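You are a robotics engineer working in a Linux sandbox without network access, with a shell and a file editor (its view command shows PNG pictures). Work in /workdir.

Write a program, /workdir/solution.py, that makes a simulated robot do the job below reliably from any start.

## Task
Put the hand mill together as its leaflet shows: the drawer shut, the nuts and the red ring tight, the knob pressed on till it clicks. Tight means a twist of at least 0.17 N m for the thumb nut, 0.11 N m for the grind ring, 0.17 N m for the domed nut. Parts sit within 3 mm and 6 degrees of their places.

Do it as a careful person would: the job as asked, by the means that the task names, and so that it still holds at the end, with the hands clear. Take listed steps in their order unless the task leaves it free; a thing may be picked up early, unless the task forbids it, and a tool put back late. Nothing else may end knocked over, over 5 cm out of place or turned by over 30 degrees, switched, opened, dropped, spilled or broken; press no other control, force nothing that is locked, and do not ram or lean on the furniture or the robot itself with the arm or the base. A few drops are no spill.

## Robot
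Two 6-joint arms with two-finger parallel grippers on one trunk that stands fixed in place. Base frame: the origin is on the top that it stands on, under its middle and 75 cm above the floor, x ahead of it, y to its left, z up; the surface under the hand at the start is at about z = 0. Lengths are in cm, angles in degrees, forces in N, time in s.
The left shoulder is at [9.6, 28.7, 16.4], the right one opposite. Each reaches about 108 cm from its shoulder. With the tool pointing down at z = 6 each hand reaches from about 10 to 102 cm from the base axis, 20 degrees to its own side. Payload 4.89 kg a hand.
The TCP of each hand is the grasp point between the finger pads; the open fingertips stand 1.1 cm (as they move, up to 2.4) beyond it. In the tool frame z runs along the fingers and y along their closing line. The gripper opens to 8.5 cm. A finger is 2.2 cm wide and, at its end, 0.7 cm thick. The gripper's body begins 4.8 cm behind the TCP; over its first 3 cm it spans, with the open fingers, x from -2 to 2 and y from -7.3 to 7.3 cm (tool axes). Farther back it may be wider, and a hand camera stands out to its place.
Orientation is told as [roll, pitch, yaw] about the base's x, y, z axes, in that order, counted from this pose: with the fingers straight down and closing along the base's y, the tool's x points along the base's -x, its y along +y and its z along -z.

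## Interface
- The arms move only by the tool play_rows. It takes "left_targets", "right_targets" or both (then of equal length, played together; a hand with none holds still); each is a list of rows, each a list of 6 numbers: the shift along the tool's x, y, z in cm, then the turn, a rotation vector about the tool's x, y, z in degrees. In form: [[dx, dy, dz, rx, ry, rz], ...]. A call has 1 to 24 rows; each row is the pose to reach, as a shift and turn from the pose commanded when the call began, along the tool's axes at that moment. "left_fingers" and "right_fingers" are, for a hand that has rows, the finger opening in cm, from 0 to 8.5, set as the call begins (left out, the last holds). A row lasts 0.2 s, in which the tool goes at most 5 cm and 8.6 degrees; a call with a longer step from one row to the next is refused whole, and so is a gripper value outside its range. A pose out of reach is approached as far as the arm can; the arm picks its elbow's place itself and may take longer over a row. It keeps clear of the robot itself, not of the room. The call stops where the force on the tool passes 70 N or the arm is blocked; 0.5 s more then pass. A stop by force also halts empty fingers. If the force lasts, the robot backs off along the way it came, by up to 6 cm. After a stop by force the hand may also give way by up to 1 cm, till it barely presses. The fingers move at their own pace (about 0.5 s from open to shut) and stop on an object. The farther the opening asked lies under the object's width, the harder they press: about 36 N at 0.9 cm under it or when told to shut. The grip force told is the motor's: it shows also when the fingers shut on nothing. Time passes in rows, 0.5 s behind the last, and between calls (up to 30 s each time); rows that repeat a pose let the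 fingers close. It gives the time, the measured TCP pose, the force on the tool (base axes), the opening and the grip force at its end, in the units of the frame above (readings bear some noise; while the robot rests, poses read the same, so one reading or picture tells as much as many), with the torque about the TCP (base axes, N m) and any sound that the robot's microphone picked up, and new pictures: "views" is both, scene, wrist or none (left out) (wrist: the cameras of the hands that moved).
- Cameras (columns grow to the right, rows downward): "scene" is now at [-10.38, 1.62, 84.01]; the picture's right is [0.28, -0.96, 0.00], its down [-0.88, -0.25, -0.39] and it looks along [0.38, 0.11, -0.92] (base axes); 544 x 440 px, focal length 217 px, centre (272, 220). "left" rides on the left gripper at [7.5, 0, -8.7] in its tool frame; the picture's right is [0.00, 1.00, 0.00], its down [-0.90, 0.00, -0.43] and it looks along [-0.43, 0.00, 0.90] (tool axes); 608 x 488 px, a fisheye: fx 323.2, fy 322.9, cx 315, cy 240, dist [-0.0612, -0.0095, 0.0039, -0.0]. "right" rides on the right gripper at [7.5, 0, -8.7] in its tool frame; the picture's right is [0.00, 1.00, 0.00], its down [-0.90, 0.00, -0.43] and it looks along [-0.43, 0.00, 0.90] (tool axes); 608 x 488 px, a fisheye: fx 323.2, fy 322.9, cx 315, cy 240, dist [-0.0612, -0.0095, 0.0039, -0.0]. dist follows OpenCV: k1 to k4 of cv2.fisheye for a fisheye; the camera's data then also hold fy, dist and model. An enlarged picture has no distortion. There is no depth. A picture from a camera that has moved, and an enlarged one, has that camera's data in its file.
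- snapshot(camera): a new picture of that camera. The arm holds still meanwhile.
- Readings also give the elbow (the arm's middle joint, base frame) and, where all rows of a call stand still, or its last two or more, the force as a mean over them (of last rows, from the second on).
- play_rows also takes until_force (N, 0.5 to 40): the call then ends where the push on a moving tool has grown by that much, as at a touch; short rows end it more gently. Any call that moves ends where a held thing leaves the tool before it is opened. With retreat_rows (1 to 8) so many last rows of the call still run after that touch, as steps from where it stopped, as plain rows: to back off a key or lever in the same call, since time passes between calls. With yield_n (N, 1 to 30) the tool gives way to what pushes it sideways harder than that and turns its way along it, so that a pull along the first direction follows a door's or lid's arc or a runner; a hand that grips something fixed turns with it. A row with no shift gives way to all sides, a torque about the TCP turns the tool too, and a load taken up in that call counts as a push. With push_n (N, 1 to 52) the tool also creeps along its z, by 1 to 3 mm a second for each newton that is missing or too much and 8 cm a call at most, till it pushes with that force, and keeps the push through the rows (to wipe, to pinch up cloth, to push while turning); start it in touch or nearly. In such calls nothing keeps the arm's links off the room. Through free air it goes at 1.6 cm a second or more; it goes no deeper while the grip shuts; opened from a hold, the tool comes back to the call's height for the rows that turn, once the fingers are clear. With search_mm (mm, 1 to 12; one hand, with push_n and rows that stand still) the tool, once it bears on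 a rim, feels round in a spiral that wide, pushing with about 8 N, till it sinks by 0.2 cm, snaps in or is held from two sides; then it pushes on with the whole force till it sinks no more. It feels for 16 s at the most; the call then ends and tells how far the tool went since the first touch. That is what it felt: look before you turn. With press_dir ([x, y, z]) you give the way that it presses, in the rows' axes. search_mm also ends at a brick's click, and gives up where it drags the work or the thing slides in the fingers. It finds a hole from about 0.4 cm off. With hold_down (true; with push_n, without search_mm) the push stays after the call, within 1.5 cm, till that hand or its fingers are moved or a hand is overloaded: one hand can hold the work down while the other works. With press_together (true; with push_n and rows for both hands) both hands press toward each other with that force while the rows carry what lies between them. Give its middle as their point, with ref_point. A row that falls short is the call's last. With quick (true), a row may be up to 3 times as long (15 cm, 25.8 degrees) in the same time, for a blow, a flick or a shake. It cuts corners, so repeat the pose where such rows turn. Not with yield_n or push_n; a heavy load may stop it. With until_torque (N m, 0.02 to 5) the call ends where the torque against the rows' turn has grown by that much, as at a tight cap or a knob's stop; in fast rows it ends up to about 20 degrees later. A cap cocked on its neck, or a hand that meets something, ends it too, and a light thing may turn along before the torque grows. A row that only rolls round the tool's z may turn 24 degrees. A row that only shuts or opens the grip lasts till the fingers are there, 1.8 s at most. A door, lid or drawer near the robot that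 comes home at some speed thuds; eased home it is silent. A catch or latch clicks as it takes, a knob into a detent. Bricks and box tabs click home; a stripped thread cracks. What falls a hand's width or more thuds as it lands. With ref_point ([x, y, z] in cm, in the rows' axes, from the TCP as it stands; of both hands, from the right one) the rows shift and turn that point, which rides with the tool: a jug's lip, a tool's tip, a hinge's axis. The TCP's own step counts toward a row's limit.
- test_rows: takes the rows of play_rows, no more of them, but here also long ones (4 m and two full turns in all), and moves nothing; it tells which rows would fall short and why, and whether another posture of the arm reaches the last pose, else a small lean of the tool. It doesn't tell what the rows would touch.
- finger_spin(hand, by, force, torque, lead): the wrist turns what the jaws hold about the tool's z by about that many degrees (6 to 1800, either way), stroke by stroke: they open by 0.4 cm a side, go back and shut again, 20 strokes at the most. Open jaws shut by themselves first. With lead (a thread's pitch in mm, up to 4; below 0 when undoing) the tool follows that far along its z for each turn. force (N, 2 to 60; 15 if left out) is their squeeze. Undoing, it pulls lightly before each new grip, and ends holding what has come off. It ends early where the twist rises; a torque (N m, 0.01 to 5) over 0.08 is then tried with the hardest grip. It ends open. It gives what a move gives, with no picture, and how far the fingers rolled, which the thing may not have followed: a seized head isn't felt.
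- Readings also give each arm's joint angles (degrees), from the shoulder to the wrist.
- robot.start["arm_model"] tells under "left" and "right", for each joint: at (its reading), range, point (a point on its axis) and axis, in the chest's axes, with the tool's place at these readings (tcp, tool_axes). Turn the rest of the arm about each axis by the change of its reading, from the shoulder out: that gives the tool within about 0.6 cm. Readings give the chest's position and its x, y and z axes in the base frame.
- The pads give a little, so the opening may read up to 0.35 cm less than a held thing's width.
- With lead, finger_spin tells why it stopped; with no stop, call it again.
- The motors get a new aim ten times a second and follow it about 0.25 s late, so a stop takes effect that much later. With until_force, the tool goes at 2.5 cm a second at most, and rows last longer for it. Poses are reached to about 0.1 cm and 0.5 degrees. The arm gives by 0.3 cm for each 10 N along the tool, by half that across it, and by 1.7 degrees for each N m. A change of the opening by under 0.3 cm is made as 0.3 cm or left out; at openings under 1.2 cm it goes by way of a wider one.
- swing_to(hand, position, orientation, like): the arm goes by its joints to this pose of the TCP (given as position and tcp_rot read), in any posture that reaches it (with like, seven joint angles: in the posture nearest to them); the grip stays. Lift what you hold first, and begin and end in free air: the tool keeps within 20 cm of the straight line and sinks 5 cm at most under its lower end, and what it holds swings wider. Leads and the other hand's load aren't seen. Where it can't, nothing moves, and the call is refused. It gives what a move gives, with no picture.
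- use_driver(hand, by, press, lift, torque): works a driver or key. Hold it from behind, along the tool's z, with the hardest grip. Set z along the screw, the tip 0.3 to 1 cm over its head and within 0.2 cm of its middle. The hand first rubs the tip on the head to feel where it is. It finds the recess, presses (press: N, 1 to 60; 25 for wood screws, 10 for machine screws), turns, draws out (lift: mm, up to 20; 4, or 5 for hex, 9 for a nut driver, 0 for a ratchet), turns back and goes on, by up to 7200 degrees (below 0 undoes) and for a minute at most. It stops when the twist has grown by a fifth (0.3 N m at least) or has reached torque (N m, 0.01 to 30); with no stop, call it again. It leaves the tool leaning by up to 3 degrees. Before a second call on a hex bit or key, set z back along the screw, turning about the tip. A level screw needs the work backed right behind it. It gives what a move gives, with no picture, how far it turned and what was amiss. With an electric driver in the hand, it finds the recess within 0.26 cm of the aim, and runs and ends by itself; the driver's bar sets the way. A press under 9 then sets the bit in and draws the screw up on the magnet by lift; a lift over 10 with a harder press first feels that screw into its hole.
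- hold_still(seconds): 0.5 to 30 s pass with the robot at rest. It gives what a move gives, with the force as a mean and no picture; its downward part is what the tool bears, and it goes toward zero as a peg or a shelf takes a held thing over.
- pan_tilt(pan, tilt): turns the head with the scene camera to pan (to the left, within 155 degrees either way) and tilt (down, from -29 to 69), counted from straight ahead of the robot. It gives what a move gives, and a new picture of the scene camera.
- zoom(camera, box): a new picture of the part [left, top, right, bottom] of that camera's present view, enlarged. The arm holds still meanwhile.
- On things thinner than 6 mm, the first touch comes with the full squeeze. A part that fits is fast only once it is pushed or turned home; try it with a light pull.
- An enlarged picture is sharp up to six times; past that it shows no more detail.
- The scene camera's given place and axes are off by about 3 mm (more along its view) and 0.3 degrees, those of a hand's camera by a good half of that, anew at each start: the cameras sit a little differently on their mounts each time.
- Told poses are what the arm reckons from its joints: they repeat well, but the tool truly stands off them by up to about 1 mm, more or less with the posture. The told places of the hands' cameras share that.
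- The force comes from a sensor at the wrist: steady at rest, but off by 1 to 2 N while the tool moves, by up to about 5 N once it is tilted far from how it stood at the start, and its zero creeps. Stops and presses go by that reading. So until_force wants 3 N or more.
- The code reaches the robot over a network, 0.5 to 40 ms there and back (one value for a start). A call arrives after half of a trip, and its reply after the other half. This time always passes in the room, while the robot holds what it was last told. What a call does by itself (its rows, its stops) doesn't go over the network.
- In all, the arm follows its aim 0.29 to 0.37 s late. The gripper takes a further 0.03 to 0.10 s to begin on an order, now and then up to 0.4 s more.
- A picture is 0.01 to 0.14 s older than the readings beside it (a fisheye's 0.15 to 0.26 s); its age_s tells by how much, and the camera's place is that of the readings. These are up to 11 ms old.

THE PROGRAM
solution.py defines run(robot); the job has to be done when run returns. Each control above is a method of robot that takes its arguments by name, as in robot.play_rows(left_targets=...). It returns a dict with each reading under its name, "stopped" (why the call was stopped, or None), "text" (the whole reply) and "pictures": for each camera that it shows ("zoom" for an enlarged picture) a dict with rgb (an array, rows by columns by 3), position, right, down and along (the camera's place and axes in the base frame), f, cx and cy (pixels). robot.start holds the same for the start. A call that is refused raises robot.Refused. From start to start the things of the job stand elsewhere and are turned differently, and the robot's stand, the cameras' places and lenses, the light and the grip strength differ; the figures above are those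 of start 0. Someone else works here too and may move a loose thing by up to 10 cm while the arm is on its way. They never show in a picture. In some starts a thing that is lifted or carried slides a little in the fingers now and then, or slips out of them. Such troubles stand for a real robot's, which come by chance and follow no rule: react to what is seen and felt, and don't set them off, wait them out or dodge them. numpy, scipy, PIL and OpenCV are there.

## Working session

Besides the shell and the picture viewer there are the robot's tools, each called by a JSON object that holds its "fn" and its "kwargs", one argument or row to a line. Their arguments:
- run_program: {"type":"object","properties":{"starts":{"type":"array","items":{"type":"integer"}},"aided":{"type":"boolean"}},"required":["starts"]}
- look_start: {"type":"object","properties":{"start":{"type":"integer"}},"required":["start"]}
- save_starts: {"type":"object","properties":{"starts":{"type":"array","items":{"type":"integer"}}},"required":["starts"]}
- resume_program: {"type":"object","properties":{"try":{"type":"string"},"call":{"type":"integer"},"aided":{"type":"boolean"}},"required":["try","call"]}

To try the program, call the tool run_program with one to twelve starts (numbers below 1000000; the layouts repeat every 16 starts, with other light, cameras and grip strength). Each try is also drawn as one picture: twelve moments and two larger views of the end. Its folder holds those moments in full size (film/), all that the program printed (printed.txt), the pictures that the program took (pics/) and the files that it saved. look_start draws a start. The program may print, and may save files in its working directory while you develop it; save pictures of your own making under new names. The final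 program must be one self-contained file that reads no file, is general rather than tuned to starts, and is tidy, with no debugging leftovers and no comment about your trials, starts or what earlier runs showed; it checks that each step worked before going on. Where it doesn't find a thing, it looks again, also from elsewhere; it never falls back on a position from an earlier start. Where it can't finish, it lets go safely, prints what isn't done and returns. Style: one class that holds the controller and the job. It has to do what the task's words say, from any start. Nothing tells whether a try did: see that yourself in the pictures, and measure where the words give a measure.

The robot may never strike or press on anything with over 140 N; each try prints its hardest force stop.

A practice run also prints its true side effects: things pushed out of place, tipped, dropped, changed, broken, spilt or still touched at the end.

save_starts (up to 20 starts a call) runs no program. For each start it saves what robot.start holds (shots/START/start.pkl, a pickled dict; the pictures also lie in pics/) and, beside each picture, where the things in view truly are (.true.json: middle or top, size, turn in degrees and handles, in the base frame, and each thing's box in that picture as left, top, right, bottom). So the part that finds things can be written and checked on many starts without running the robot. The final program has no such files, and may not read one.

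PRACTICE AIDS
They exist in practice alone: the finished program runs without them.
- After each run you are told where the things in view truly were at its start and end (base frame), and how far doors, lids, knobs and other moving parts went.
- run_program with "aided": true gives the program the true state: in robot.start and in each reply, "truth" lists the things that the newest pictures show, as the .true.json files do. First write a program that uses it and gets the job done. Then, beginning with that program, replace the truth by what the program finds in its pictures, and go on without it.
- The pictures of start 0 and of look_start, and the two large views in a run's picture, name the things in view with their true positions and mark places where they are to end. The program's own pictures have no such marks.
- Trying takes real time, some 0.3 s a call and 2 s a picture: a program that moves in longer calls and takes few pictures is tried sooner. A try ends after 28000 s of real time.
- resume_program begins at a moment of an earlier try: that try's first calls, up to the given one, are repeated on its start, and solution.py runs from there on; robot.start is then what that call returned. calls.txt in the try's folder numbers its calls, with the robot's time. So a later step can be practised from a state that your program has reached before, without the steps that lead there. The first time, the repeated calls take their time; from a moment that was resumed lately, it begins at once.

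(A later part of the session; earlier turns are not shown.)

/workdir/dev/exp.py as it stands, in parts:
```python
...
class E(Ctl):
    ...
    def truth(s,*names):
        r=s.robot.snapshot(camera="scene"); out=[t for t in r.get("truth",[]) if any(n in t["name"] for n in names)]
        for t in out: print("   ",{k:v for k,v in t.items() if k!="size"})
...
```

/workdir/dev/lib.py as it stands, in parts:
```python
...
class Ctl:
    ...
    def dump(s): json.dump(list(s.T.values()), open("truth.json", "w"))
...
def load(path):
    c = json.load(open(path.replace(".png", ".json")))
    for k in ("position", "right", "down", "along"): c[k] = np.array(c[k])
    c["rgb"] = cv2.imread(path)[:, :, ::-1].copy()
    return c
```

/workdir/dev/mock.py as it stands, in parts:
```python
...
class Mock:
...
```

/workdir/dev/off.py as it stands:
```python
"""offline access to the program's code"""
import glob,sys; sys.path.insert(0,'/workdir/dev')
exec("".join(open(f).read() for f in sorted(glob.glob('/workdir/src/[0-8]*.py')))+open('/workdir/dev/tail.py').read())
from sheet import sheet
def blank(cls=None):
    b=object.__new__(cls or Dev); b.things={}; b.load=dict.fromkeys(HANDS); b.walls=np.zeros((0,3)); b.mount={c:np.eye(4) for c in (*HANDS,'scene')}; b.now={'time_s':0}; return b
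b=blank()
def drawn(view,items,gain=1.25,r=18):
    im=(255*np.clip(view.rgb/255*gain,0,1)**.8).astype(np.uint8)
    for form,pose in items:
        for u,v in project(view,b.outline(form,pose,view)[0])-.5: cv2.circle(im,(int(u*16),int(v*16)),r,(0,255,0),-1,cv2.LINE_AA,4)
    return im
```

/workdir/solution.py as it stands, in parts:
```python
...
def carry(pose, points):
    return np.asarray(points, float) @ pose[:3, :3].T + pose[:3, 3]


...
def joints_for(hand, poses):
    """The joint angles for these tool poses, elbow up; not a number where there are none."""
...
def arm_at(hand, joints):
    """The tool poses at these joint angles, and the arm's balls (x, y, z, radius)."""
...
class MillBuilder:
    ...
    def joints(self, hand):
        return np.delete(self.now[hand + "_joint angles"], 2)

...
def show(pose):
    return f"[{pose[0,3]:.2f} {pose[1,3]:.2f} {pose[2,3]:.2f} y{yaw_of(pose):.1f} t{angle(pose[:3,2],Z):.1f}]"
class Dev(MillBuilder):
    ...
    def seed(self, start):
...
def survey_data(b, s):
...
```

{"fn": "run_program", "kwargs": {
  "starts": [24,25,26,27,28,29,30,31],
  "aided": true
}}

```text
start 24: the program ran to its end; ended at 76 s after 33 calls; force stops 0; side effects: none; picture: runs/028_start24/film.png
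truly, at the start (base frame, cm): mill case middle [35.4, 8.8, 6.9], turned 70.0 degrees; grounds drawer middle [19.3, 28.0, 1.9], turned 148.0 degrees; mill spindle middle [40.4, -22.7, 6.8], turned -94.0 degrees; cone burr middle [44.4, -25.8, 1.5], turned -144.0 degrees; ring burr middle [38.8, 29.1, 0.9], turned -43.0 degrees; bean hopper middle [32.3, 38.6, 2.1], turned 91.0 degrees; bearing bridge middle [33.9, 47.9, 0.9], turned 179.0 degrees; mill spring middle [17.6, -4.5, 0.6], turned -144.0 degrees; spring collar middle [47.8, -1.8, 0.4], turned 101.0 degrees; mill crank middle [19.5, 4.2, 1.1], turned 135.0 degrees; thumb nut middle [30.3, -28.6, 0.7], turned -158.0 degrees; thumb nut middle [47.8, 8.8, 0.7], turned 82.0 degrees; grind ring middle [45.6, 24.3, 0.7], turned -3.0 degrees; domed nut middle [30.4, -16.4, 2.3], turned 61.0 degrees; crank knob middle [25.4, -17.9, 1.5], turned 43.0 degrees; hand mill leaflet middle [64.3, 6.8, 13.3], turned -90.0 degrees
truly, at the end (base frame, cm): mill case middle [35.4, 8.8, 6.9], turned 70.0 degrees; grounds drawer middle [19.3, 28.0, 1.9], turned 148.0 degrees; mill spindle middle [40.4, -22.7, 6.8], turned -94.0 degrees; cone burr middle [44.4, -25.8, 1.5], turned -144.0 degrees; ring burr middle [38.8, 29.1, 0.9], turned -43.0 degrees; bean hopper middle [32.3, 38.6, 2.1], turned 91.0 degrees; bearing bridge middle [33.9, 47.9, 0.9], turned 179.0 degrees; mill spring middle [17.6, -4.5, 0.6], turned -144.0 degrees; spring collar middle [47.8, -1.8, 0.4], turned 101.0 degrees; mill crank middle [19.5, 4.2, 1.1], turned 135.0 degrees; thumb nut middle [30.3, -28.6, 0.7], turned -158.0 degrees; thumb nut middle [47.8, 8.8, 0.7], turned 82.0 degrees; grind ring middle [45.6, 24.3, 0.7], turned -3.0 degrees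; domed nut middle [30.4, -16.4, 2.3], turned 61.0 degrees; crank knob middle [25.4, -17.9, 1.5], turned 43.0 degrees; mill parts board middle [35.4, -14.3, 1.1], turned -94.0 degrees
truly, parts that move: pizza box lid flap turns from 90 (shut) to 0 (open) degrees: 0 at the start, 0 to 0 on the way, 0 at the end



































































































































































































































































































































































































































































































































































































































































































































































































































































































































































































































































































































































































































































































































































































































































































































































































































































































































































































































































































































































































































































































































































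






















































































































































































































































































































































































































 layout 8

start 25: the program ran to its end; ended at 77 s after 32 calls; force stops 0; side effects: none; picture: runs/028_start25/film.png
truly, at the start (base frame, cm): mill case middle [31.6, 11.0, 6.9], turned -93.0 degrees; grounds drawer middle [26.6, 26.5, 1.9], turned -76.0 degrees; mill spindle middle [29.9, -19.9, 6.8], turned -78.0 degrees; cone burr middle [25.0, -5.8, 2.3], turned 72.0 degrees; ring burr middle [43.0, 16.1, 0.9], turned 87.0 degrees; bean hopper middle [46.2, 30.5, 2.1], turned -116.0 degrees; bearing bridge middle [24.4, 40.5, 0.9], turned -104.0 degrees; mill spring middle [39.4, -3.7, 0.6], turned 166.0 degrees; spring collar middle [45.2, 5.2, 0.4], turned 154.0 degrees; mill crank middle [20.8, 14.3, 1.1], turned -88.0 degrees; thumb nut middle [42.9, -24.9, 0.7], turned 103.0 degrees; thumb nut middle [17.8, -26.5, 0.7], turned 94.0 degrees; grind ring middle [50.2, 20.3, 0.7], turned -16.0 degrees; domed nut middle [45.3, -19.6, 0.9], turned -55.0 degrees; crank knob middle [15.4, -16.6, 2.9], turned -34.0 degrees; hand mill leaflet middle [65.1, 11.6, 13.3], turned -89.0 degrees
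truly, at the end (base frame, cm): mill case middle [31.6, 11.0, 6.9], turned -93.0 degrees; grounds drawer middle [26.6, 26.5, 1.9], turned -76.0 degrees; mill spindle middle [29.9, -19.9, 6.8], turned -78.0 degrees; cone burr middle [25.0, -5.8, 2.3], turned 72.0 degrees; ring burr middle [43.0, 16.1, 0.9], turned 87.0 degrees; bean hopper middle [46.2, 30.5, 2.1], turned -116.0 degrees; bearing bridge middle [24.4, 40.5, 0.9], turned -104.0 degrees; mill spring middle [39.4, -3.7, 0.6], turned 166.0 degrees; spring collar middle [45.2, 5.2, 0.4], turned 154.0 degrees; mill crank middle [20.8, 14.3, 1.1], turned -88.0 degrees; thumb nut middle [42.9, -24.9, 0.7], turned 103.0 degrees; thumb nut middle [17.8, -26.5, 0.7], turned 94.0 degrees; grind ring middle [50.2, 20.3, 0.7], turned -16.0 degrees; domed nut middle [45.3, -19.6, 0.9], turned -55.0 degrees; crank knob middle [15.4, -16.6, 2.9], turned -34.0 degrees; mill parts board middle [22.9, -13.2, 1.1], turned -78.0 degrees
truly, parts that move: pizza box lid flap turns from 90 (shut) to 0 (open) degrees: 0 at the start, 0 to 0 on the way, 0 at the end





















































































































































































































































































































































































































































































































































































































































































































































































































































































































































































































































































































































































































































































































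




































































































































































































































































































































































































































































































































































































































































































































































































































































































































































































































































































































































































































































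 layout 9

start 26: the program ran to its end; ended at 68 s after 30 calls; force stops 0; side effects: none; picture: runs/028_start26/film.png
truly, at the start (base frame, cm): mill case middle [37.8, 11.3, 6.9], turned -168.0 degrees; grounds drawer middle [20.0, 23.9, 1.9], turned -77.0 degrees; mill spindle middle [38.7, -21.9, 6.8], turned -95.0 degrees; cone burr middle [44.1, -9.4, 1.6], turned -146.0 degrees; ring burr middle [31.2, 46.1, 0.9], turned 126.0 degrees; bean hopper middle [21.5, 38.8, 2.1], turned 74.0 degrees; bearing bridge middle [40.4, 33.2, 0.9], turned -22.0 degrees; mill spring middle [39.3, -3.8, 2.0], turned -108.0 degrees; spring collar middle [15.0, -5.9, 0.4], turned -108.0 degrees; mill crank middle [19.8, 4.8, 1.1], turned -4.0 degrees; thumb nut middle [19.2, 9.9, 0.7], turned 176.0 degrees; thumb nut middle [46.1, -15.2, 0.7], turned -151.0 degrees; grind ring middle [50.9, 21.9, 0.7], turned -157.0 degrees; domed nut middle [51.0, -3.3, 0.9], turned 124.0 degrees; crank knob middle [21.7, -21.3, 1.3], turned -148.0 degrees; hand mill leaflet middle [64.2, 13.0, 13.3], turned -90.0 degrees
truly, at the end (base frame, cm): mill case middle [37.8, 11.3, 6.9], turned -168.0 degrees; grounds drawer middle [20.0, 23.9, 1.9], turned -77.0 degrees; mill spindle middle [38.7, -21.9, 6.8], turned -95.0 degrees; cone burr middle [44.1, -9.4, 1.6], turned -146.0 degrees; ring burr middle [31.2, 46.1, 0.9], turned 126.0 degrees; bean hopper middle [21.5, 38.8, 2.1], turned 74.0 degrees; bearing bridge middle [40.4, 33.2, 0.9], turned -22.0 degrees; mill spring middle [39.3, -3.8, 2.0], turned -108.0 degrees; spring collar middle [15.0, -5.9, 0.4], turned -108.0 degrees; mill crank middle [19.8, 4.8, 1.1], turned -4.0 degrees; thumb nut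 middle [19.2, 9.9, 0.7], turned 176.0 degrees; thumb nut middle [46.1, -15.2, 0.7], turned -151.0 degrees; grind ring middle [50.9, 21.9, 0.7], turned -157.0 degrees; domed nut middle [51.0, -3.3, 0.9], turned 124.0 degrees; crank knob middle [21.7, -21.3, 1.3], turned -148.0 degrees; mill parts board middle [33.9, -13.5, 1.1], turned -95.0 degrees
truly, parts that move: pizza box lid flap turns from 90 (shut) to 0 (open) degrees: 0 at the start, 0 to 0 on the way, 0 at the end



























































































































































































































































































































































































































































































































































































































































































































































































































































































































































































































































































































































































































































































































































































































































































































































































































































































































































































































































































































































































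





























































































































































































































































































































































































































































































































































































 layout 10

start 27: the program ran to its end; ended at 62 s after 30 calls; force stops 0; side effects: none; picture: runs/028_start27/film.png
truly, at the start (base frame, cm): mill case middle [14.4, 8.7, 6.9], turned 12.0 degrees; grounds drawer middle [-0.4, 14.5, 1.9], turned -175.0 degrees; mill spindle middle [30.3, -19.5, 6.8], turned -90.0 degrees; cone burr middle [26.1, 3.4, 0.9], turned -115.0 degrees; ring burr middle [30.1, 23.6, 0.9], turned 4.0 degrees; bean hopper middle [29.8, 13.8, 2.1], turned -119.0 degrees; bearing bridge middle [28.8, 33.7, 0.9], turned -22.0 degrees; mill spring middle [24.1, -29.5, 0.6], turned -132.0 degrees; spring collar middle [17.6, -11.2, 1.8], turned -64.0 degrees; mill crank middle [11.0, -13.2, 1.1], turned -107.0 degrees; thumb nut middle [42.0, -0.4, 0.7], turned 99.0 degrees; thumb nut middle [25.6, -17.8, 2.1], turned 8.0 degrees; grind ring middle [38.5, -11.7, 0.7], turned 27.0 degrees; domed nut middle [11.1, -4.2, 0.9], turned -149.0 degrees; crank knob middle [32.0, -25.5, 1.5], turned -156.0 degrees; hand mill leaflet middle [54.4, 9.4, 13.3], turned -90.0 degrees
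truly, at the end (base frame, cm): mill case middle [14.4, 8.7, 6.9], turned 12.0 degrees; grounds drawer middle [-0.4, 14.5, 1.9], turned -175.0 degrees; mill spindle middle [30.3, -19.5, 6.8], turned -90.0 degrees; cone burr middle [26.1, 3.4, 0.9], turned -115.0 degrees; ring burr middle [30.1, 23.6, 0.9], turned 4.0 degrees; bean hopper middle [29.8, 13.8, 2.1], turned -119.0 degrees; bearing bridge middle [28.8, 33.7, 0.9], turned -22.0 degrees; mill spring middle [24.1, -29.5, 0.6], turned -132.0 degrees; spring collar middle [17.6, -11.2, 1.8], turned -64.0 degrees; mill crank middle [11.0, -13.2, 1.1], turned -107.0 degrees; thumb nut middle [42.0, -0.4, 0.7], turned 99.0 degrees; thumb nut middle [25.6, -17.8, 2.1], turned 8.0 degrees; grind ring middle [38.5, -11.7, 0.7], turned 27.0 degrees; domed nut middle [11.1, -4.2, 0.9], turned -149.0 degrees; crank knob middle [32.0, -25.5, 1.5], turned -156.0 degrees; mill parts board middle [24.8, -11.5, 1.1], turned -90.0 degrees
truly, parts that move: pizza box lid flap turns from 90 (shut) to 0 (open) degrees: 0 at the start, 0 to 0 on the way, 0 at the end



















































































































































































































































































































































































































































































































































































































































































































































































































































































































































































































































































































































































































































































































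





































































































































































































































































































































































































































































































































































































































































































































































































































































































































































































































































































































































































































































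 layout 11

start 28: the program crashed; ended at 32 s after 20 calls; force stops 0; side effects: mill case is still touched; picture: runs/028_start28/film.png
truly, at the start (base frame, cm): mill case middle [21.1, 30.3, 6.9], turned 144.0 degrees; grounds drawer middle [26.0, 51.2, 1.9], turned 108.0 degrees; mill spindle middle [40.3, 0.5, 6.8], turned -90.0 degrees; cone burr middle [48.0, 41.1, 0.9], turned 31.0 degrees; ring burr middle [46.6, 53.1, 0.9], turned -75.0 degrees; bean hopper middle [11.1, 61.5, 2.1], turned -113.0 degrees; bearing bridge middle [39.9, 61.2, 0.9], turned 174.0 degrees; mill spring middle [38.9, 25.6, 0.6], turned -156.0 degrees; spring collar middle [41.9, 39.8, 0.4], turned -175.0 degrees; mill crank middle [47.7, 21.9, 1.1], turned -71.0 degrees; thumb nut middle [32.0, 14.6, 2.1], turned 31.0 degrees; thumb nut middle [21.0, 1.3, 0.7], turned -41.0 degrees; grind ring middle [45.4, -3.8, 0.7], turned -21.0 degrees; domed nut middle [31.7, -3.3, 1.1], turned 169.0 degrees; crank knob middle [24.9, -4.2, 1.5], turned -83.0 degrees; mill parts board middle [34.8, 8.5, 1.1], turned -90.0 degrees
truly, at the end (base frame, cm): mill case middle [21.4, 30.8, 7.2], turned 142.0 degrees; grounds drawer middle [26.0, 51.2, 1.9], turned 108.0 degrees; mill spindle middle [40.3, 0.5, 6.8], turned -90.0 degrees; cone burr middle [48.0, 41.1, 0.9], turned 31.0 degrees; ring burr middle [46.6, 53.1, 0.9], turned -75.0 degrees; bean hopper middle [11.1, 61.5, 2.1], turned -113.0 degrees; bearing bridge middle [39.9, 61.2, 0.9], turned 174.0 degrees; mill spring middle [38.9, 25.6, 0.6], turned -156.0 degrees; spring collar middle [41.9, 39.8, 0.4], turned -175.0 degrees; mill crank middle [47.7, 21.9, 1.1], turned -71.0 degrees; thumb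 nut middle [32.0, 14.6, 2.1], turned 31.0 degrees; thumb nut middle [21.0, 1.3, 0.7], turned -41.0 degrees; grind ring middle [45.4, -3.8, 0.7], turned -21.0 degrees; domed nut middle [31.7, -3.3, 1.1], turned 169.0 degrees; crank knob middle [24.9, -4.2, 1.5], turned -83.0 degrees; hand mill leaflet middle [64.1, 33.9, 13.3], turned -90.0 degrees
#14 16s/12 left [22.71 9.15 23.90 y60.0 t165.9]
#16 19s/15 left [48.78 4.12 25.89 y59.9 t179.9]
#18 23s/17 left [45.15 36.27 25.98 y100.3 t179.9]
  STOP 20 play_rows stopped in row 15 (left hand): the arm was blocked (upper arm on something outside); the commanded pose is now the measured one
Traceback (most recent call last):
  File "solution.py", line 1071, in run
    out = survey_data(b, s); out["truth"] = list(b.T.values()); out["layout"] = s
  File "solution.py", line 1061, in survey_data
    out["hand"].append(b.look(t, 36, others=out["scene"][:1])); b.say(out["hand"][-1].camera, show(out["hand"][-1].tool))
                       ~~~~~~^^^^^^^^^^^^^^^^^^^^^^^^^^^^^^^^
  File "solution.py", line 774, in look
    self.travel(hand, pose, 8.5)
    ~~~~~~~~~~~^^^^^^^^^^^^^^^^^
  File "solution.py", line 592, in travel
    raise RuntimeError(f"the {hand} hand did not arrive: {stopped}")
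RuntimeError: the left hand did not arrive: stopped in row 15 (left hand): the arm was blocked (upper arm on something outside); the commanded pose is now the measured one

start 29: the program ran to its end; ended at 77 s after 32 calls; force stops 0; side effects: none; picture: runs/028_start29/film.png
truly, at the start (base frame, cm): mill case middle [36.7, 10.9, 6.9], turned 178.0 degrees; grounds drawer middle [16.2, 28.5, 1.9], turned 48.0 degrees; mill spindle middle [45.5, -20.9, 6.8], turned -79.0 degrees; cone burr middle [38.3, 26.3, 0.9], turned -123.0 degrees; ring burr middle [23.7, 40.6, 0.9], turned 49.0 degrees; bean hopper middle [15.0, 7.8, 2.1], turned -65.0 degrees; bearing bridge middle [37.8, 35.3, 0.9], turned 131.0 degrees; mill spring middle [47.9, 21.3, 0.6], turned 56.0 degrees; spring collar middle [21.4, -23.8, 0.4], turned 9.0 degrees; mill crank middle [18.6, -4.4, 1.1], turned -34.0 degrees; thumb nut middle [38.4, -29.4, 0.7], turned -99.0 degrees; thumb nut middle [47.9, 2.7, 0.7], turned 177.0 degrees; grind ring middle [50.2, 27.3, 0.7], turned 77.0 degrees; domed nut middle [35.0, -20.8, 2.3], turned -21.0 degrees; crank knob middle [19.0, -17.5, 1.5], turned -89.0 degrees; pizza box lid flap middle [38.5, 58.5, 0.2], turned to 0.0 degrees (shut 90.0, open 0.0)
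truly, at the end (base frame, cm): mill case middle [36.7, 10.9, 6.9], turned 178.0 degrees; grounds drawer middle [16.2, 28.5, 1.9], turned 48.0 degrees; mill spindle middle [45.5, -20.9, 6.8], turned -79.0 degrees; cone burr middle [38.3, 26.3, 0.9], turned -123.0 degrees; ring burr middle [23.7, 40.6, 0.9], turned 49.0 degrees; bean hopper middle [15.0, 7.8, 2.1], turned -65.0 degrees; bearing bridge middle [37.8, 35.3, 0.9], turned 131.0 degrees; mill spring middle [47.9, 21.3, 0.6], turned 56.0 degrees; spring collar middle [21.4, -23.8, 0.4], turned 9.0 degrees; mill crank middle [18.6, -4.4, 1.1], turned -34.0 degrees; thumb nut middle [38.4, -29.4, 0.7], turned -99.0 degrees; thumb nut middle [47.9, 2.7, 0.7], turned 177.0 degrees; grind ring middle [50.2, 27.3, 0.7], turned 77.0 degrees; domed nut middle [35.0, -20.8, 2.3], turned -21.0 degrees; crank knob middle [19.0, -17.5, 1.5], turned -89.0 degrees; mill parts board middle [38.6, -14.2, 1.1], turned -79.0 degrees
truly, parts that move: pizza box lid flap turns from 90 (shut) to 0 (open) degrees: 0 at the start, 0 to 0 on the way, 0 at the end


























































































































































































































































































































































































































































































































































































































































































































































































































































































































































































































































































































































































































































































































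






























































































































































































































































































































































































































































































































































































































































































































































































































































































































































































































































































































































































































































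 layout 13

start 30: the program ran to its end; ended at 73 s after 32 calls; force stops 0; side effects: none; picture: runs/028_start30/film.png
truly, at the start (base frame, cm): mill case middle [38.6, 22.3, 6.9], turned -174.0 degrees; grounds drawer middle [21.9, 17.6, 1.9], turned -56.0 degrees; mill spindle middle [40.3, -14.5, 6.8], turned -90.0 degrees; cone burr middle [39.6, -5.9, 2.3], turned 29.0 degrees; ring burr middle [24.1, 36.1, 0.9], turned 147.0 degrees; bean hopper middle [26.5, 45.1, 2.1], turned 175.0 degrees; bearing bridge middle [50.6, 49.9, 0.9], turned 64.0 degrees; mill spring middle [53.9, -11.6, 0.6], turned -70.0 degrees; spring collar middle [48.4, 4.1, 0.4], turned 132.0 degrees; mill crank middle [24.9, -16.1, 1.1], turned 111.0 degrees; thumb nut middle [41.8, 5.7, 1.1], turned 0.0 degrees; thumb nut middle [32.3, -19.8, 0.7], turned -60.0 degrees; grind ring middle [19.9, -4.2, 0.7], turned -19.0 degrees; domed nut middle [21.9, -6.7, 0.9], turned 142.0 degrees; crank knob middle [45.4, -20.8, 1.5], turned -40.0 degrees; mill parts board middle [34.8, -6.5, 1.1], turned -90.0 degrees
truly, at the end (base frame, cm): mill case middle [38.6, 22.3, 6.9], turned -174.0 degrees; grounds drawer middle [21.9, 17.6, 1.9], turned -56.0 degrees; mill spindle middle [40.3, -14.5, 6.8], turned -90.0 degrees; cone burr middle [39.6, -5.9, 2.3], turned 29.0 degrees; ring burr middle [24.1, 36.1, 0.9], turned 147.0 degrees; bean hopper middle [26.5, 45.1, 2.1], turned 175.0 degrees; bearing bridge middle [50.6, 49.9, 0.9], turned 64.0 degrees; mill spring middle [53.9, -11.6, 0.6], turned -70.0 degrees; spring collar middle [48.4, 4.1, 0.4], turned 132.0 degrees; mill crank middle [24.9, -16.1, 1.1], turned 111.0 degrees; thumb nut middle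 [41.8, 5.7, 1.1], turned 0.0 degrees; thumb nut middle [32.3, -19.8, 0.7], turned -60.0 degrees; grind ring middle [19.9, -4.2, 0.7], turned -19.0 degrees; domed nut middle [21.9, -6.7, 0.9], turned 142.0 degrees; crank knob middle [45.4, -20.8, 1.5], turned -40.0 degrees; mill parts board middle [34.8, -6.5, 1.1], turned -90.0 degrees
truly, parts that move: pizza box lid flap turns from 90 (shut) to 0 (open) degrees: 0 at the start, 0 to 0 on the way, 0 at the end








































































































































































































































































































































































































































































































































































































































































































































































































































































































































































































































































































































































































































































































































































































































































































































































































































































































































































































































































































































































































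
















































































































































































































































































































































































































































































































































































 layout 14

start 31: the program ran to its end; ended at 74 s after 32 calls; force stops 0; side effects: none; picture: runs/028_start31/film.png
truly, at the start (base frame, cm): mill case middle [36.8, 10.1, 6.9], turned 138.0 degrees; grounds drawer middle [23.2, 32.2, 1.9], turned 26.0 degrees; mill spindle middle [38.7, -21.1, 6.8], turned -90.0 degrees; cone burr middle [50.2, -7.1, 0.9], turned -29.0 degrees; ring burr middle [22.1, 44.6, 0.9], turned -66.0 degrees; bean hopper middle [21.0, 5.1, 2.1], turned -63.0 degrees; bearing bridge middle [57.7, 38.5, 0.9], turned -178.0 degrees; mill spring middle [26.3, -22.9, 2.0], turned -135.0 degrees; spring collar middle [51.2, -18.9, 0.4], turned 88.0 degrees; mill crank middle [21.2, -14.0, 1.1], turned -55.0 degrees; thumb nut middle [46.0, -1.9, 0.7], turned -15.0 degrees; thumb nut middle [49.1, 12.4, 0.7], turned -109.0 degrees; grind ring middle [22.6, -5.4, 0.7], turned 31.0 degrees; domed nut middle [37.1, -15.0, 2.3], turned 127.0 degrees; crank knob middle [32.8, -23.2, 2.9], turned 70.0 degrees; hand mill leaflet middle [64.2, 13.0, 13.3], turned -90.0 degrees
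truly, at the end (base frame, cm): mill case middle [36.8, 10.1, 6.9], turned 138.0 degrees; grounds drawer middle [23.2, 32.2, 1.9], turned 26.0 degrees; mill spindle middle [38.7, -21.1, 6.8], turned -90.0 degrees; cone burr middle [50.2, -7.1, 0.9], turned -29.0 degrees; ring burr middle [22.1, 44.6, 0.9], turned -66.0 degrees; bean hopper middle [21.0, 5.1, 2.1], turned -63.0 degrees; bearing bridge middle [57.7, 38.5, 0.9], turned -178.0 degrees; mill spring middle [26.3, -22.9, 2.0], turned -135.0 degrees; spring collar middle [51.2, -18.9, 0.4], turned 88.0 degrees; mill crank middle [21.2, -14.0, 1.1], turned -55.0 degrees; thumb nut middle [46.0, -1.9, 0.7], turned -15.0 degrees; thumb nut middle [49.1, 12.4, 0.7], turned -109.0 degrees; grind ring middle [22.6, -5.4, 0.7], turned 31.0 degrees; domed nut middle [37.1, -15.0, 2.3], turned 127.0 degrees; crank knob middle [32.8, -23.2, 2.9], turned 70.0 degrees; mill parts board middle [33.2, -13.1, 1.1], turned -90.0 degrees
truly, parts that move: pizza box lid flap turns from 90 (shut) to 0 (open) degrees: 0 at the start, 0 to 0 on the way, 0 at the end




















































































































































































































































































































































































































































































































































































































































































































































































































































































































































































































































































































































































































































































































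




































































































































































































































































































































































































































































































































































































































































































































































































































































































































































































































































































































































































































































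 layout 15
```

```bash
cd /workdir; cat runs/028_start28/printed.txt | head -20; tail -5 runs/028_start28/calls.txt | cut -c1-1500; ls runs/028_start28 runs/028_start28/film
```

```text
#14 16s/12 left [22.71 9.15 23.90 y60.0 t165.9]
#16 19s/15 left [48.78 4.12 25.89 y59.9 t179.9]
#18 23s/17 left [45.15 36.27 25.98 y100.3 t179.9]
  STOP 20 play_rows stopped in row 15 (left hand): the arm was blocked (upper arm on something outside); the commanded pose is now the measured one
Traceback (most recent call last):
  File "solution.py", line 1071, in run
    out = survey_data(b, s); out["truth"] = list(b.T.values()); out["layout"] = s
  File "solution.py", line 1061, in survey_data
    out["hand"].append(b.look(t, 36, others=out["scene"][:1])); b.say(out["hand"][-1].camera, show(out["hand"][-1].tool))
                       ~~~~~~^^^^^^^^^^^^^^^^^^^^^^^^^^^^^^^^
  File "solution.py", line 774, in look
    self.travel(hand, pose, 8.5)
    ~~~~~~~~~~~^^^^^^^^^^^^^^^^^
  File "solution.py", line 592, in travel
    raise RuntimeError(f"the {hand} hand did not arrive: {stopped}")
RuntimeError: the left hand did not arrive: stopped in row 15 (left hand): the arm was blocked (upper arm on something outside); the commanded pose is now the measured one
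16 19.2 s zoom
17 22.7 s play_rows
18 22.7 s zoom
19 28.8 s play_rows
20 32.4 s play_rows
runs/028_start28:
calls.txt
film
film.png
pics
printed.txt
solution.py

runs/028_start28/film:
00_0s.png
01_6s.png
02_6s.png
03_7s.png
04_7s.png
05_14s.png
06_14s.png
07_19s.png
08_19s.png
09_29s.png
10_29s.png
11_32s.png
```

View /workdir/runs/028_start28/film.png

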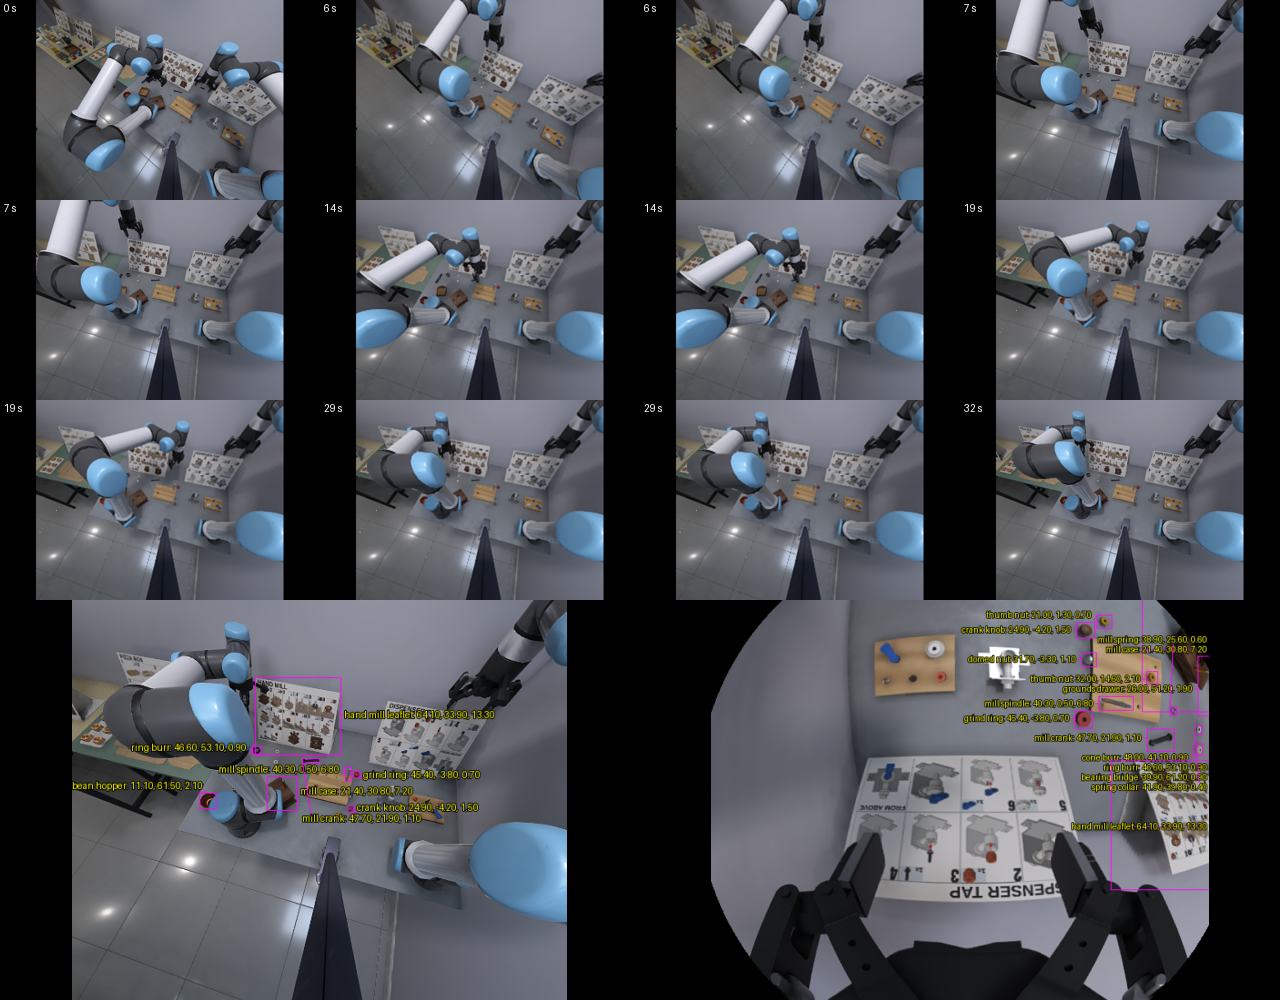

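```bash
cd /workdir; cat > dev/t8.py <<'EOF'
exec(open("/workdir/solution.py").read())
from mock import Mock
m=Mock(globals(),12); b=Dev(m); b.seed(12)
print(show(b.things['case'].pose), b.joints('left'))
for f in sorted(os.listdir('/workdir/runs/028_start28/pics')): 
    if f.endswith('json') and 'true' not in f: pass
out=survey_data(b,12)
case=b.things['case']; T=cKDTree(carry(case.pose,case.form.cloud))
for h,P,o in m.log:
    if h=='left':
        j=joints_for(h,[P]); balls=arm_at(h,j)[1][0]
        d=T.query(balls[:,:3])[0]-balls[:,3]
        if d.min()<4: print(j[0].round(0), d.min().round(2), d.argmin(), balls[d.argmin()].round(1))
EOF
python dev/t8.py 2>&1 | tail -70; ls runs/028_start28/pics | tail
```

```text
[21.70 34.80 0.00 y104.0 t0.0] [ 0.4 14.6 84.4 99.  90.   0.4]
#13 9s/1 left [22.70 9.19 23.89 y60.0 t166.0]
#15 11s/1 left [48.76 4.11 25.92 y60.0 t180.0]
#17 14s/2 left [45.18 36.24 25.92 y100.0 t180.0]
#20 23s/2 left [51.70 52.81 23.89 y-60.0 t166.0]
#22 25s/2 left [34.01 48.31 39.47 y-40.0 t166.0]
#24 28s/3 left [25.67 23.81 23.89 y-40.0 t166.0]
[-24.  -6. 103.  95. 104. 100.] 3.97 6 [12.6 26.9 16.4  6.2]
[-25. -10. 103.  91. 104. 102.] 3.85 6 [12.9 27.  16.4  6.2]
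[-26. -14. 103.  86. 103. 105.] 3.74 6 [13.2 27.1 16.4  6.2]
[-27. -18. 103.  81. 103. 107.] 3.63 6 [13.4 27.3 16.4  6.2]
[-28. -22. 102.  76. 103. 109.] 3.5 6 [13.7 27.4 16.4  6.2]
[-28. -24. 102.  74. 103. 111.] 3.37 6 [13.8 27.5 16.4  6.2]
[-29. -26. 102.  71. 103. 112.] 3.22 6 [13.9 27.5 16.4  6.2]
[-29. -26. 102.  71. 103. 112.] 3.22 6 [13.9 27.5 16.4  6.2]
[-24. -26. 104.  73. 102. 117.] 3.91 6 [12.7 26.9 16.4  6.2]
011_zoom.json
011_zoom.png
012_zoom.json
012_zoom.png
016_zoom.json
016_zoom.png
019_zoom.json
019_zoom.png
021_zoom.json
021_zoom.png
```

```bash
cd /workdir; python - <<'EOF'
import json,pickle,glob,numpy as np
from types import SimpleNamespace
T=json.load(open('runs/004_start12/truth.json'))
for t in T:
    if t['name']=='mill case': print(t); t['centre']=[21.1,30.3,6.9]; t['yaw']=144.0
    if t['name'] in('grounds drawer',): print(t)
json.dump(T,open('runs/004_start12/truth.json','w'))
for f in sorted(glob.glob('runs/02[78]_start*/survey.pkl')):
    d=pickle.load(open(f,'rb')); s=d['layout']
    U=json.load(open(f"runs/00{3 if s<8 else 4}_start{s}/truth.json"))
    bad=[(t['name'],t['centre']) for t in d['truth'] if not any(u['name']==t['name'] and np.abs(np.subtract(u['centre'],t['centre'])).max()<.3 for u in U)]
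    print(s,len(d['truth']),bad)
EOF
```

```text
{'name': 'mill case', 'centre': [21.1, 30.3, 6.9], 'size': [12.8, 12.8, 13.7], 'yaw': 144.0, 'tilt': 0, 'foot_top_z': [0.0, 13.7]}
{'name': 'grounds drawer', 'centre': [26.0, 51.2, 1.9], 'size': [9.0, 11.6, 3.8], 'yaw': 108.0, 'tilt': 0, 'foot_top_z': [0.0, 3.8]}
{'name': 'mill case', 'centre': [21.8, 34.8, 7.3], 'size': [12.8, 12.8, 13.7], 'yaw': 104.0, 'tilt': 4, 'foot_top_z': [0.0, 14.6]}
{'name': 'mill case', 'centre': [21.7, 34.8, 7.3], 'size': [12.8, 12.8, 13.7], 'yaw': 104.0, 'tilt': 4, 'foot_top_z': [0.0, 14.6]}
0 19 [('mill parts board', [34.8, -11.5, 1.1])]
1 19 [('dispenser tap leaflet', [64.2, -45.0, 13.3]), ('mill parts board', [32.8, -7.1, 1.1]), ('pizza box lid flap', [38.5, 63.5, 0.2])]
2 19 [('mill parts board', [37.6, -6.6, 1.1]), ('dispenser tap leaflet', [64.2, -45.0, 13.3]), ('pizza box lid flap', [38.5, 63.5, 0.2])]
3 18 [('mill parts board', [32.1, -15.6, 1.1]), ('pizza box lid flap', [38.5, 58.5, 0.2])]
4 19 [('hand mill leaflet', [63.8, 17.4, 13.3]), ('dispenser tap leaflet', [64.2, -45.0, 13.3]), ('pizza box lid flap', [38.5, 63.5, 0.2])]
5 18 [('hand mill leaflet', [64.2, 13.0, 13.3]), ('pizza box lid flap', [38.5, 58.5, 0.2])]
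6 18 [('hand mill leaflet', [64.2, 13.0, 13.3]), ('mill parts board', [36.3, -11.1, 1.1])]
7 18 [('hand mill leaflet', [64.2, 13.0, 13.3]), ('pizza box lid flap', [38.5, 58.5, 0.2])]
8 18 [('mill parts board', [35.4, -14.3, 1.1])]
9 19 [('mill parts board', [22.9, -13.2, 1.1]), ('pizza box lid flap', [38.5, 58.5, 0.2])]
10 18 [('mill parts board', [33.9, -13.5, 1.1]), ('pizza box lid flap', [38.5, 58.5, 0.2])]
11 19 [('mill parts board', [24.8, -11.5, 1.1]), ('pizza box lid flap', [28.5, 58.5, 0.2])]
13 18 [('mill parts board', [38.6, -14.2, 1.1]), ('pizza box lid flap', [38.5, 58.5, 0.2])]
14 19 [('mill parts board', [34.8, -6.5, 1.1]), ('pizza box lid flap', [38.5, 63.5, 0.2])]
15 18 [('mill parts board', [33.2, -13.1, 1.1]), ('pizza box lid flap', [38.5, 58.5, 0.2])]
```

{"fn": "run_program", "kwargs": {
  "starts": [28],
  "aided": true
}}

```text
start 28: the program crashed; ended at 32 s after 21 calls; force stops 0; side effects: none; picture: runs/029_start28/film.png
truly, at the start (base frame, cm): mill case middle [21.1, 30.3, 6.9], turned 144.0 degrees; grounds drawer middle [26.0, 51.2, 1.9], turned 108.0 degrees; mill spindle middle [40.3, 0.5, 6.8], turned -90.0 degrees; cone burr middle [48.0, 41.1, 0.9], turned 31.0 degrees; ring burr middle [46.6, 53.1, 0.9], turned -75.0 degrees; bean hopper middle [11.1, 61.5, 2.1], turned -113.0 degrees; bearing bridge middle [39.9, 61.2, 0.9], turned 174.0 degrees; mill spring middle [38.9, 25.6, 0.6], turned -156.0 degrees; spring collar middle [41.9, 39.8, 0.4], turned -175.0 degrees; mill crank middle [47.7, 21.9, 1.1], turned -71.0 degrees; thumb nut middle [32.0, 14.6, 2.1], turned 31.0 degrees; thumb nut middle [21.0, 1.3, 0.7], turned -41.0 degrees; grind ring middle [45.4, -3.8, 0.7], turned -21.0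 degrees; domed nut middle [31.7, -3.3, 1.1], turned 169.0 degrees; crank knob middle [24.9, -4.2, 1.5], turned -83.0 degrees; mill parts board middle [34.8, 8.5, 1.1], turned -90.0 degrees
truly, at the end (base frame, cm): mill case middle [21.1, 30.3, 6.9], turned 144.0 degrees; grounds drawer middle [26.0, 51.2, 1.9], turned 108.0 degrees; mill spindle middle [40.3, 0.5, 6.8], turned -90.0 degrees; cone burr middle [48.0, 41.1, 0.9], turned 31.0 degrees; ring burr middle [46.6, 53.1, 0.9], turned -75.0 degrees; bean hopper middle [11.1, 61.5, 2.1], turned -113.0 degrees; bearing bridge middle [39.9, 61.2, 0.9], turned 174.0 degrees; mill spring middle [38.9, 25.6, 0.6], turned -156.0 degrees; spring collar middle [41.9, 39.8, 0.4], turned -175.0 degrees; mill crank middle [47.7, 21.9, 1.1], turned -71.0 degrees; thumb nut middle [32.0, 14.6, 2.1], turned 31.0 degrees; thumb nut middle [21.0, 1.3, 0.7], turned -41.0 degrees; grind ring middle [45.4, -3.8, 0.7], turned -21.0 degrees; domed nut middle [31.7, -3.3, 1.1], turned 169.0 degrees; crank knob middle [24.9, -4.2, 1.5], turned -83.0 degrees; hand mill leaflet middle [64.1, 33.9, 13.3], turned -90.0 degrees
#14 16s/9 left [22.69 9.20 23.91 y60.3 t166.2]
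#16 19s/11 left [48.84 4.12 25.95 y60.2 t179.9]
#18 22s/13 left [45.24 36.23 25.85 y100.0 t179.8]
#21 32s/17 left [54.83 47.39 32.86 y-59.7 t166.1]
Traceback (most recent call last):
  File "solution.py", line 1071, in run
    out = survey_data(b, s); out["truth"] = list(b.T.values()); out["layout"] = s
  File "solution.py", line 1061, in survey_data
    out["hand"].append(b.look(t, 36, others=out["scene"][:1])); b.say(out["hand"][-1].camera, show(out["hand"][-1].tool))
                       ~~~~~~^^^^^^^^^^^^^^^^^^^^^^^^^^^^^^^^
  File "solution.py", line 772, in look
    hand, pose = self.vantage(points, near, without, others, hands)
                 ~~~~~~~~~~~~^^^^^^^^^^^^^^^^^^^^^^^^^^^^^^^^^^^^^^
  File "solution.py", line 767, in vantage
    raise RuntimeError("there is no place to look from")
RuntimeError: there is no place to look from
```

```bash
cd /workdir; cat dev/sheet.py; cat > dev/sv.py <<'EOF'
exec(open('/workdir/dev/off.py').read())
def load(s):
    f=glob.glob(f'/workdir/runs/0*_start{16+s}/survey.pkl')[-1]; return pickle.load(open(f,'rb'))
EOF
cat > dev/t9.py <<'EOF'
exec(open('/workdir/dev/sv.py').read())
d=load(int(sys.argv[1]))
ims=[v.rgb for v in d['wide']+d['scene']+d['hand']]
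print([i.shape for i in ims],[v.f for v in d['wide']+d['scene']+d['hand']])
W=np.vstack([np.hstack([cv2.resize(i,(400,400)) for i in ims[k:k+5]]) for k in (0,5,10)])
cv2.imwrite('/workdir/pics/a.png',W[:,:,::-1])
EOF
python dev/t9.py 10
```

```text
import cv2, numpy as np
def sheet(ims, names, path, cols=4, w=420, gain=1.0, ratio=.8):
    out=[]
    for im,n in zip(ims,names):
        im=np.clip(im.astype(float)*gain,0,255).astype(np.uint8)
        h=int(w*ratio)
        s=min(w/im.shape[1],h/im.shape[0])
        r=cv2.resize(im,None,fx=s,fy=s,interpolation=cv2.INTER_AREA if s<1 else cv2.INTER_CUBIC)[:h,:w]
        t=np.zeros((h,w,3),np.uint8); t[:r.shape[0],:r.shape[1]]=r[:,:,::-1]
        cv2.putText(t,str(n),(4,16),0,0.55,(0,255,255),1,cv2.LINE_AA); out.append(t)
    while len(out)%cols: out.append(np.zeros_like(out[0]))
    cv2.imwrite(path,np.vstack([np.hstack(out[i:i+cols]) for i in range(0,len(out),cols)]))
def rectify(pic, origin, ex, ey, xr, yr, ppc=100, grid=0.5, gain=1.0):
    """picture resampled on the plane origin + x ex + y ey, y up, with a grid"""
    from lib import project
    xs=np.arange(xr[0],xr[1],1/ppc); ys=np.arange(yr[1],yr[0],-1/ppc)
    P=np.asarray(origin)+xs[None,:,None]*np.asarray(ex)+ys[:,None,None]*np.asarray(ey)
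    uv=project(pic,P).astype(np.float32)
    im=cv2.remap(pic['rgb'],uv[...,0]-.5,uv[...,1]-.5,cv2.INTER_CUBIC)
    im=(255*np.clip(im/255.*gain,0,1)**.75).astype(np.uint8)
    o=im.copy()
    if grid:
        for x in np.arange(np.ceil(xr[0]/grid),xr[1]/grid)*grid:
            u=int(round((x-xr[0])*ppc)); cv2.line(o,(u,0),(u,len(ys)),(0,255,0) if abs(x-round(x))<1e-6 else (0,160,255),1)
        for y in np.arange(np.ceil(yr[0]/grid),yr[1]/grid)*grid:
            v=int(round((yr[1]-y)*ppc)); cv2.line(o,(0,v),(len(xs),v),(0,255,0) if abs(y-round(y))<1e-6 else (0,160,255),1)
        im=cv2.addWeighted(im,.65,o,.35,0)
    return im
[(440, 544, 3), (488, 608, 3), (488, 608, 3), (440, 544, 3), (440, 544, 3), (440, 544, 3), (440, 544, 3), (440, 544, 3), (440, 544, 3), (608, 608, 3), (608, 608, 3), (608, 608, 3), (608, 608, 3), (608, 608, 3), (608, 608, 3)] [array([233.7, 233.7]), array([323.2, 322.9]), array([323.2, 322.9]), array([767.5, 767.5]), array([864.2, 864.2]), array([836.1, 836.1]), array([816.2, 816.2]), array([729.4, 729.4]), array([750.7, 750.7]), array([391., 391.]), array([414.4, 414.4]), array([275.7, 275.7]), array([294.8, 294.8]), array([301.2, 301.2]), array([274.5, 274.5])]
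```

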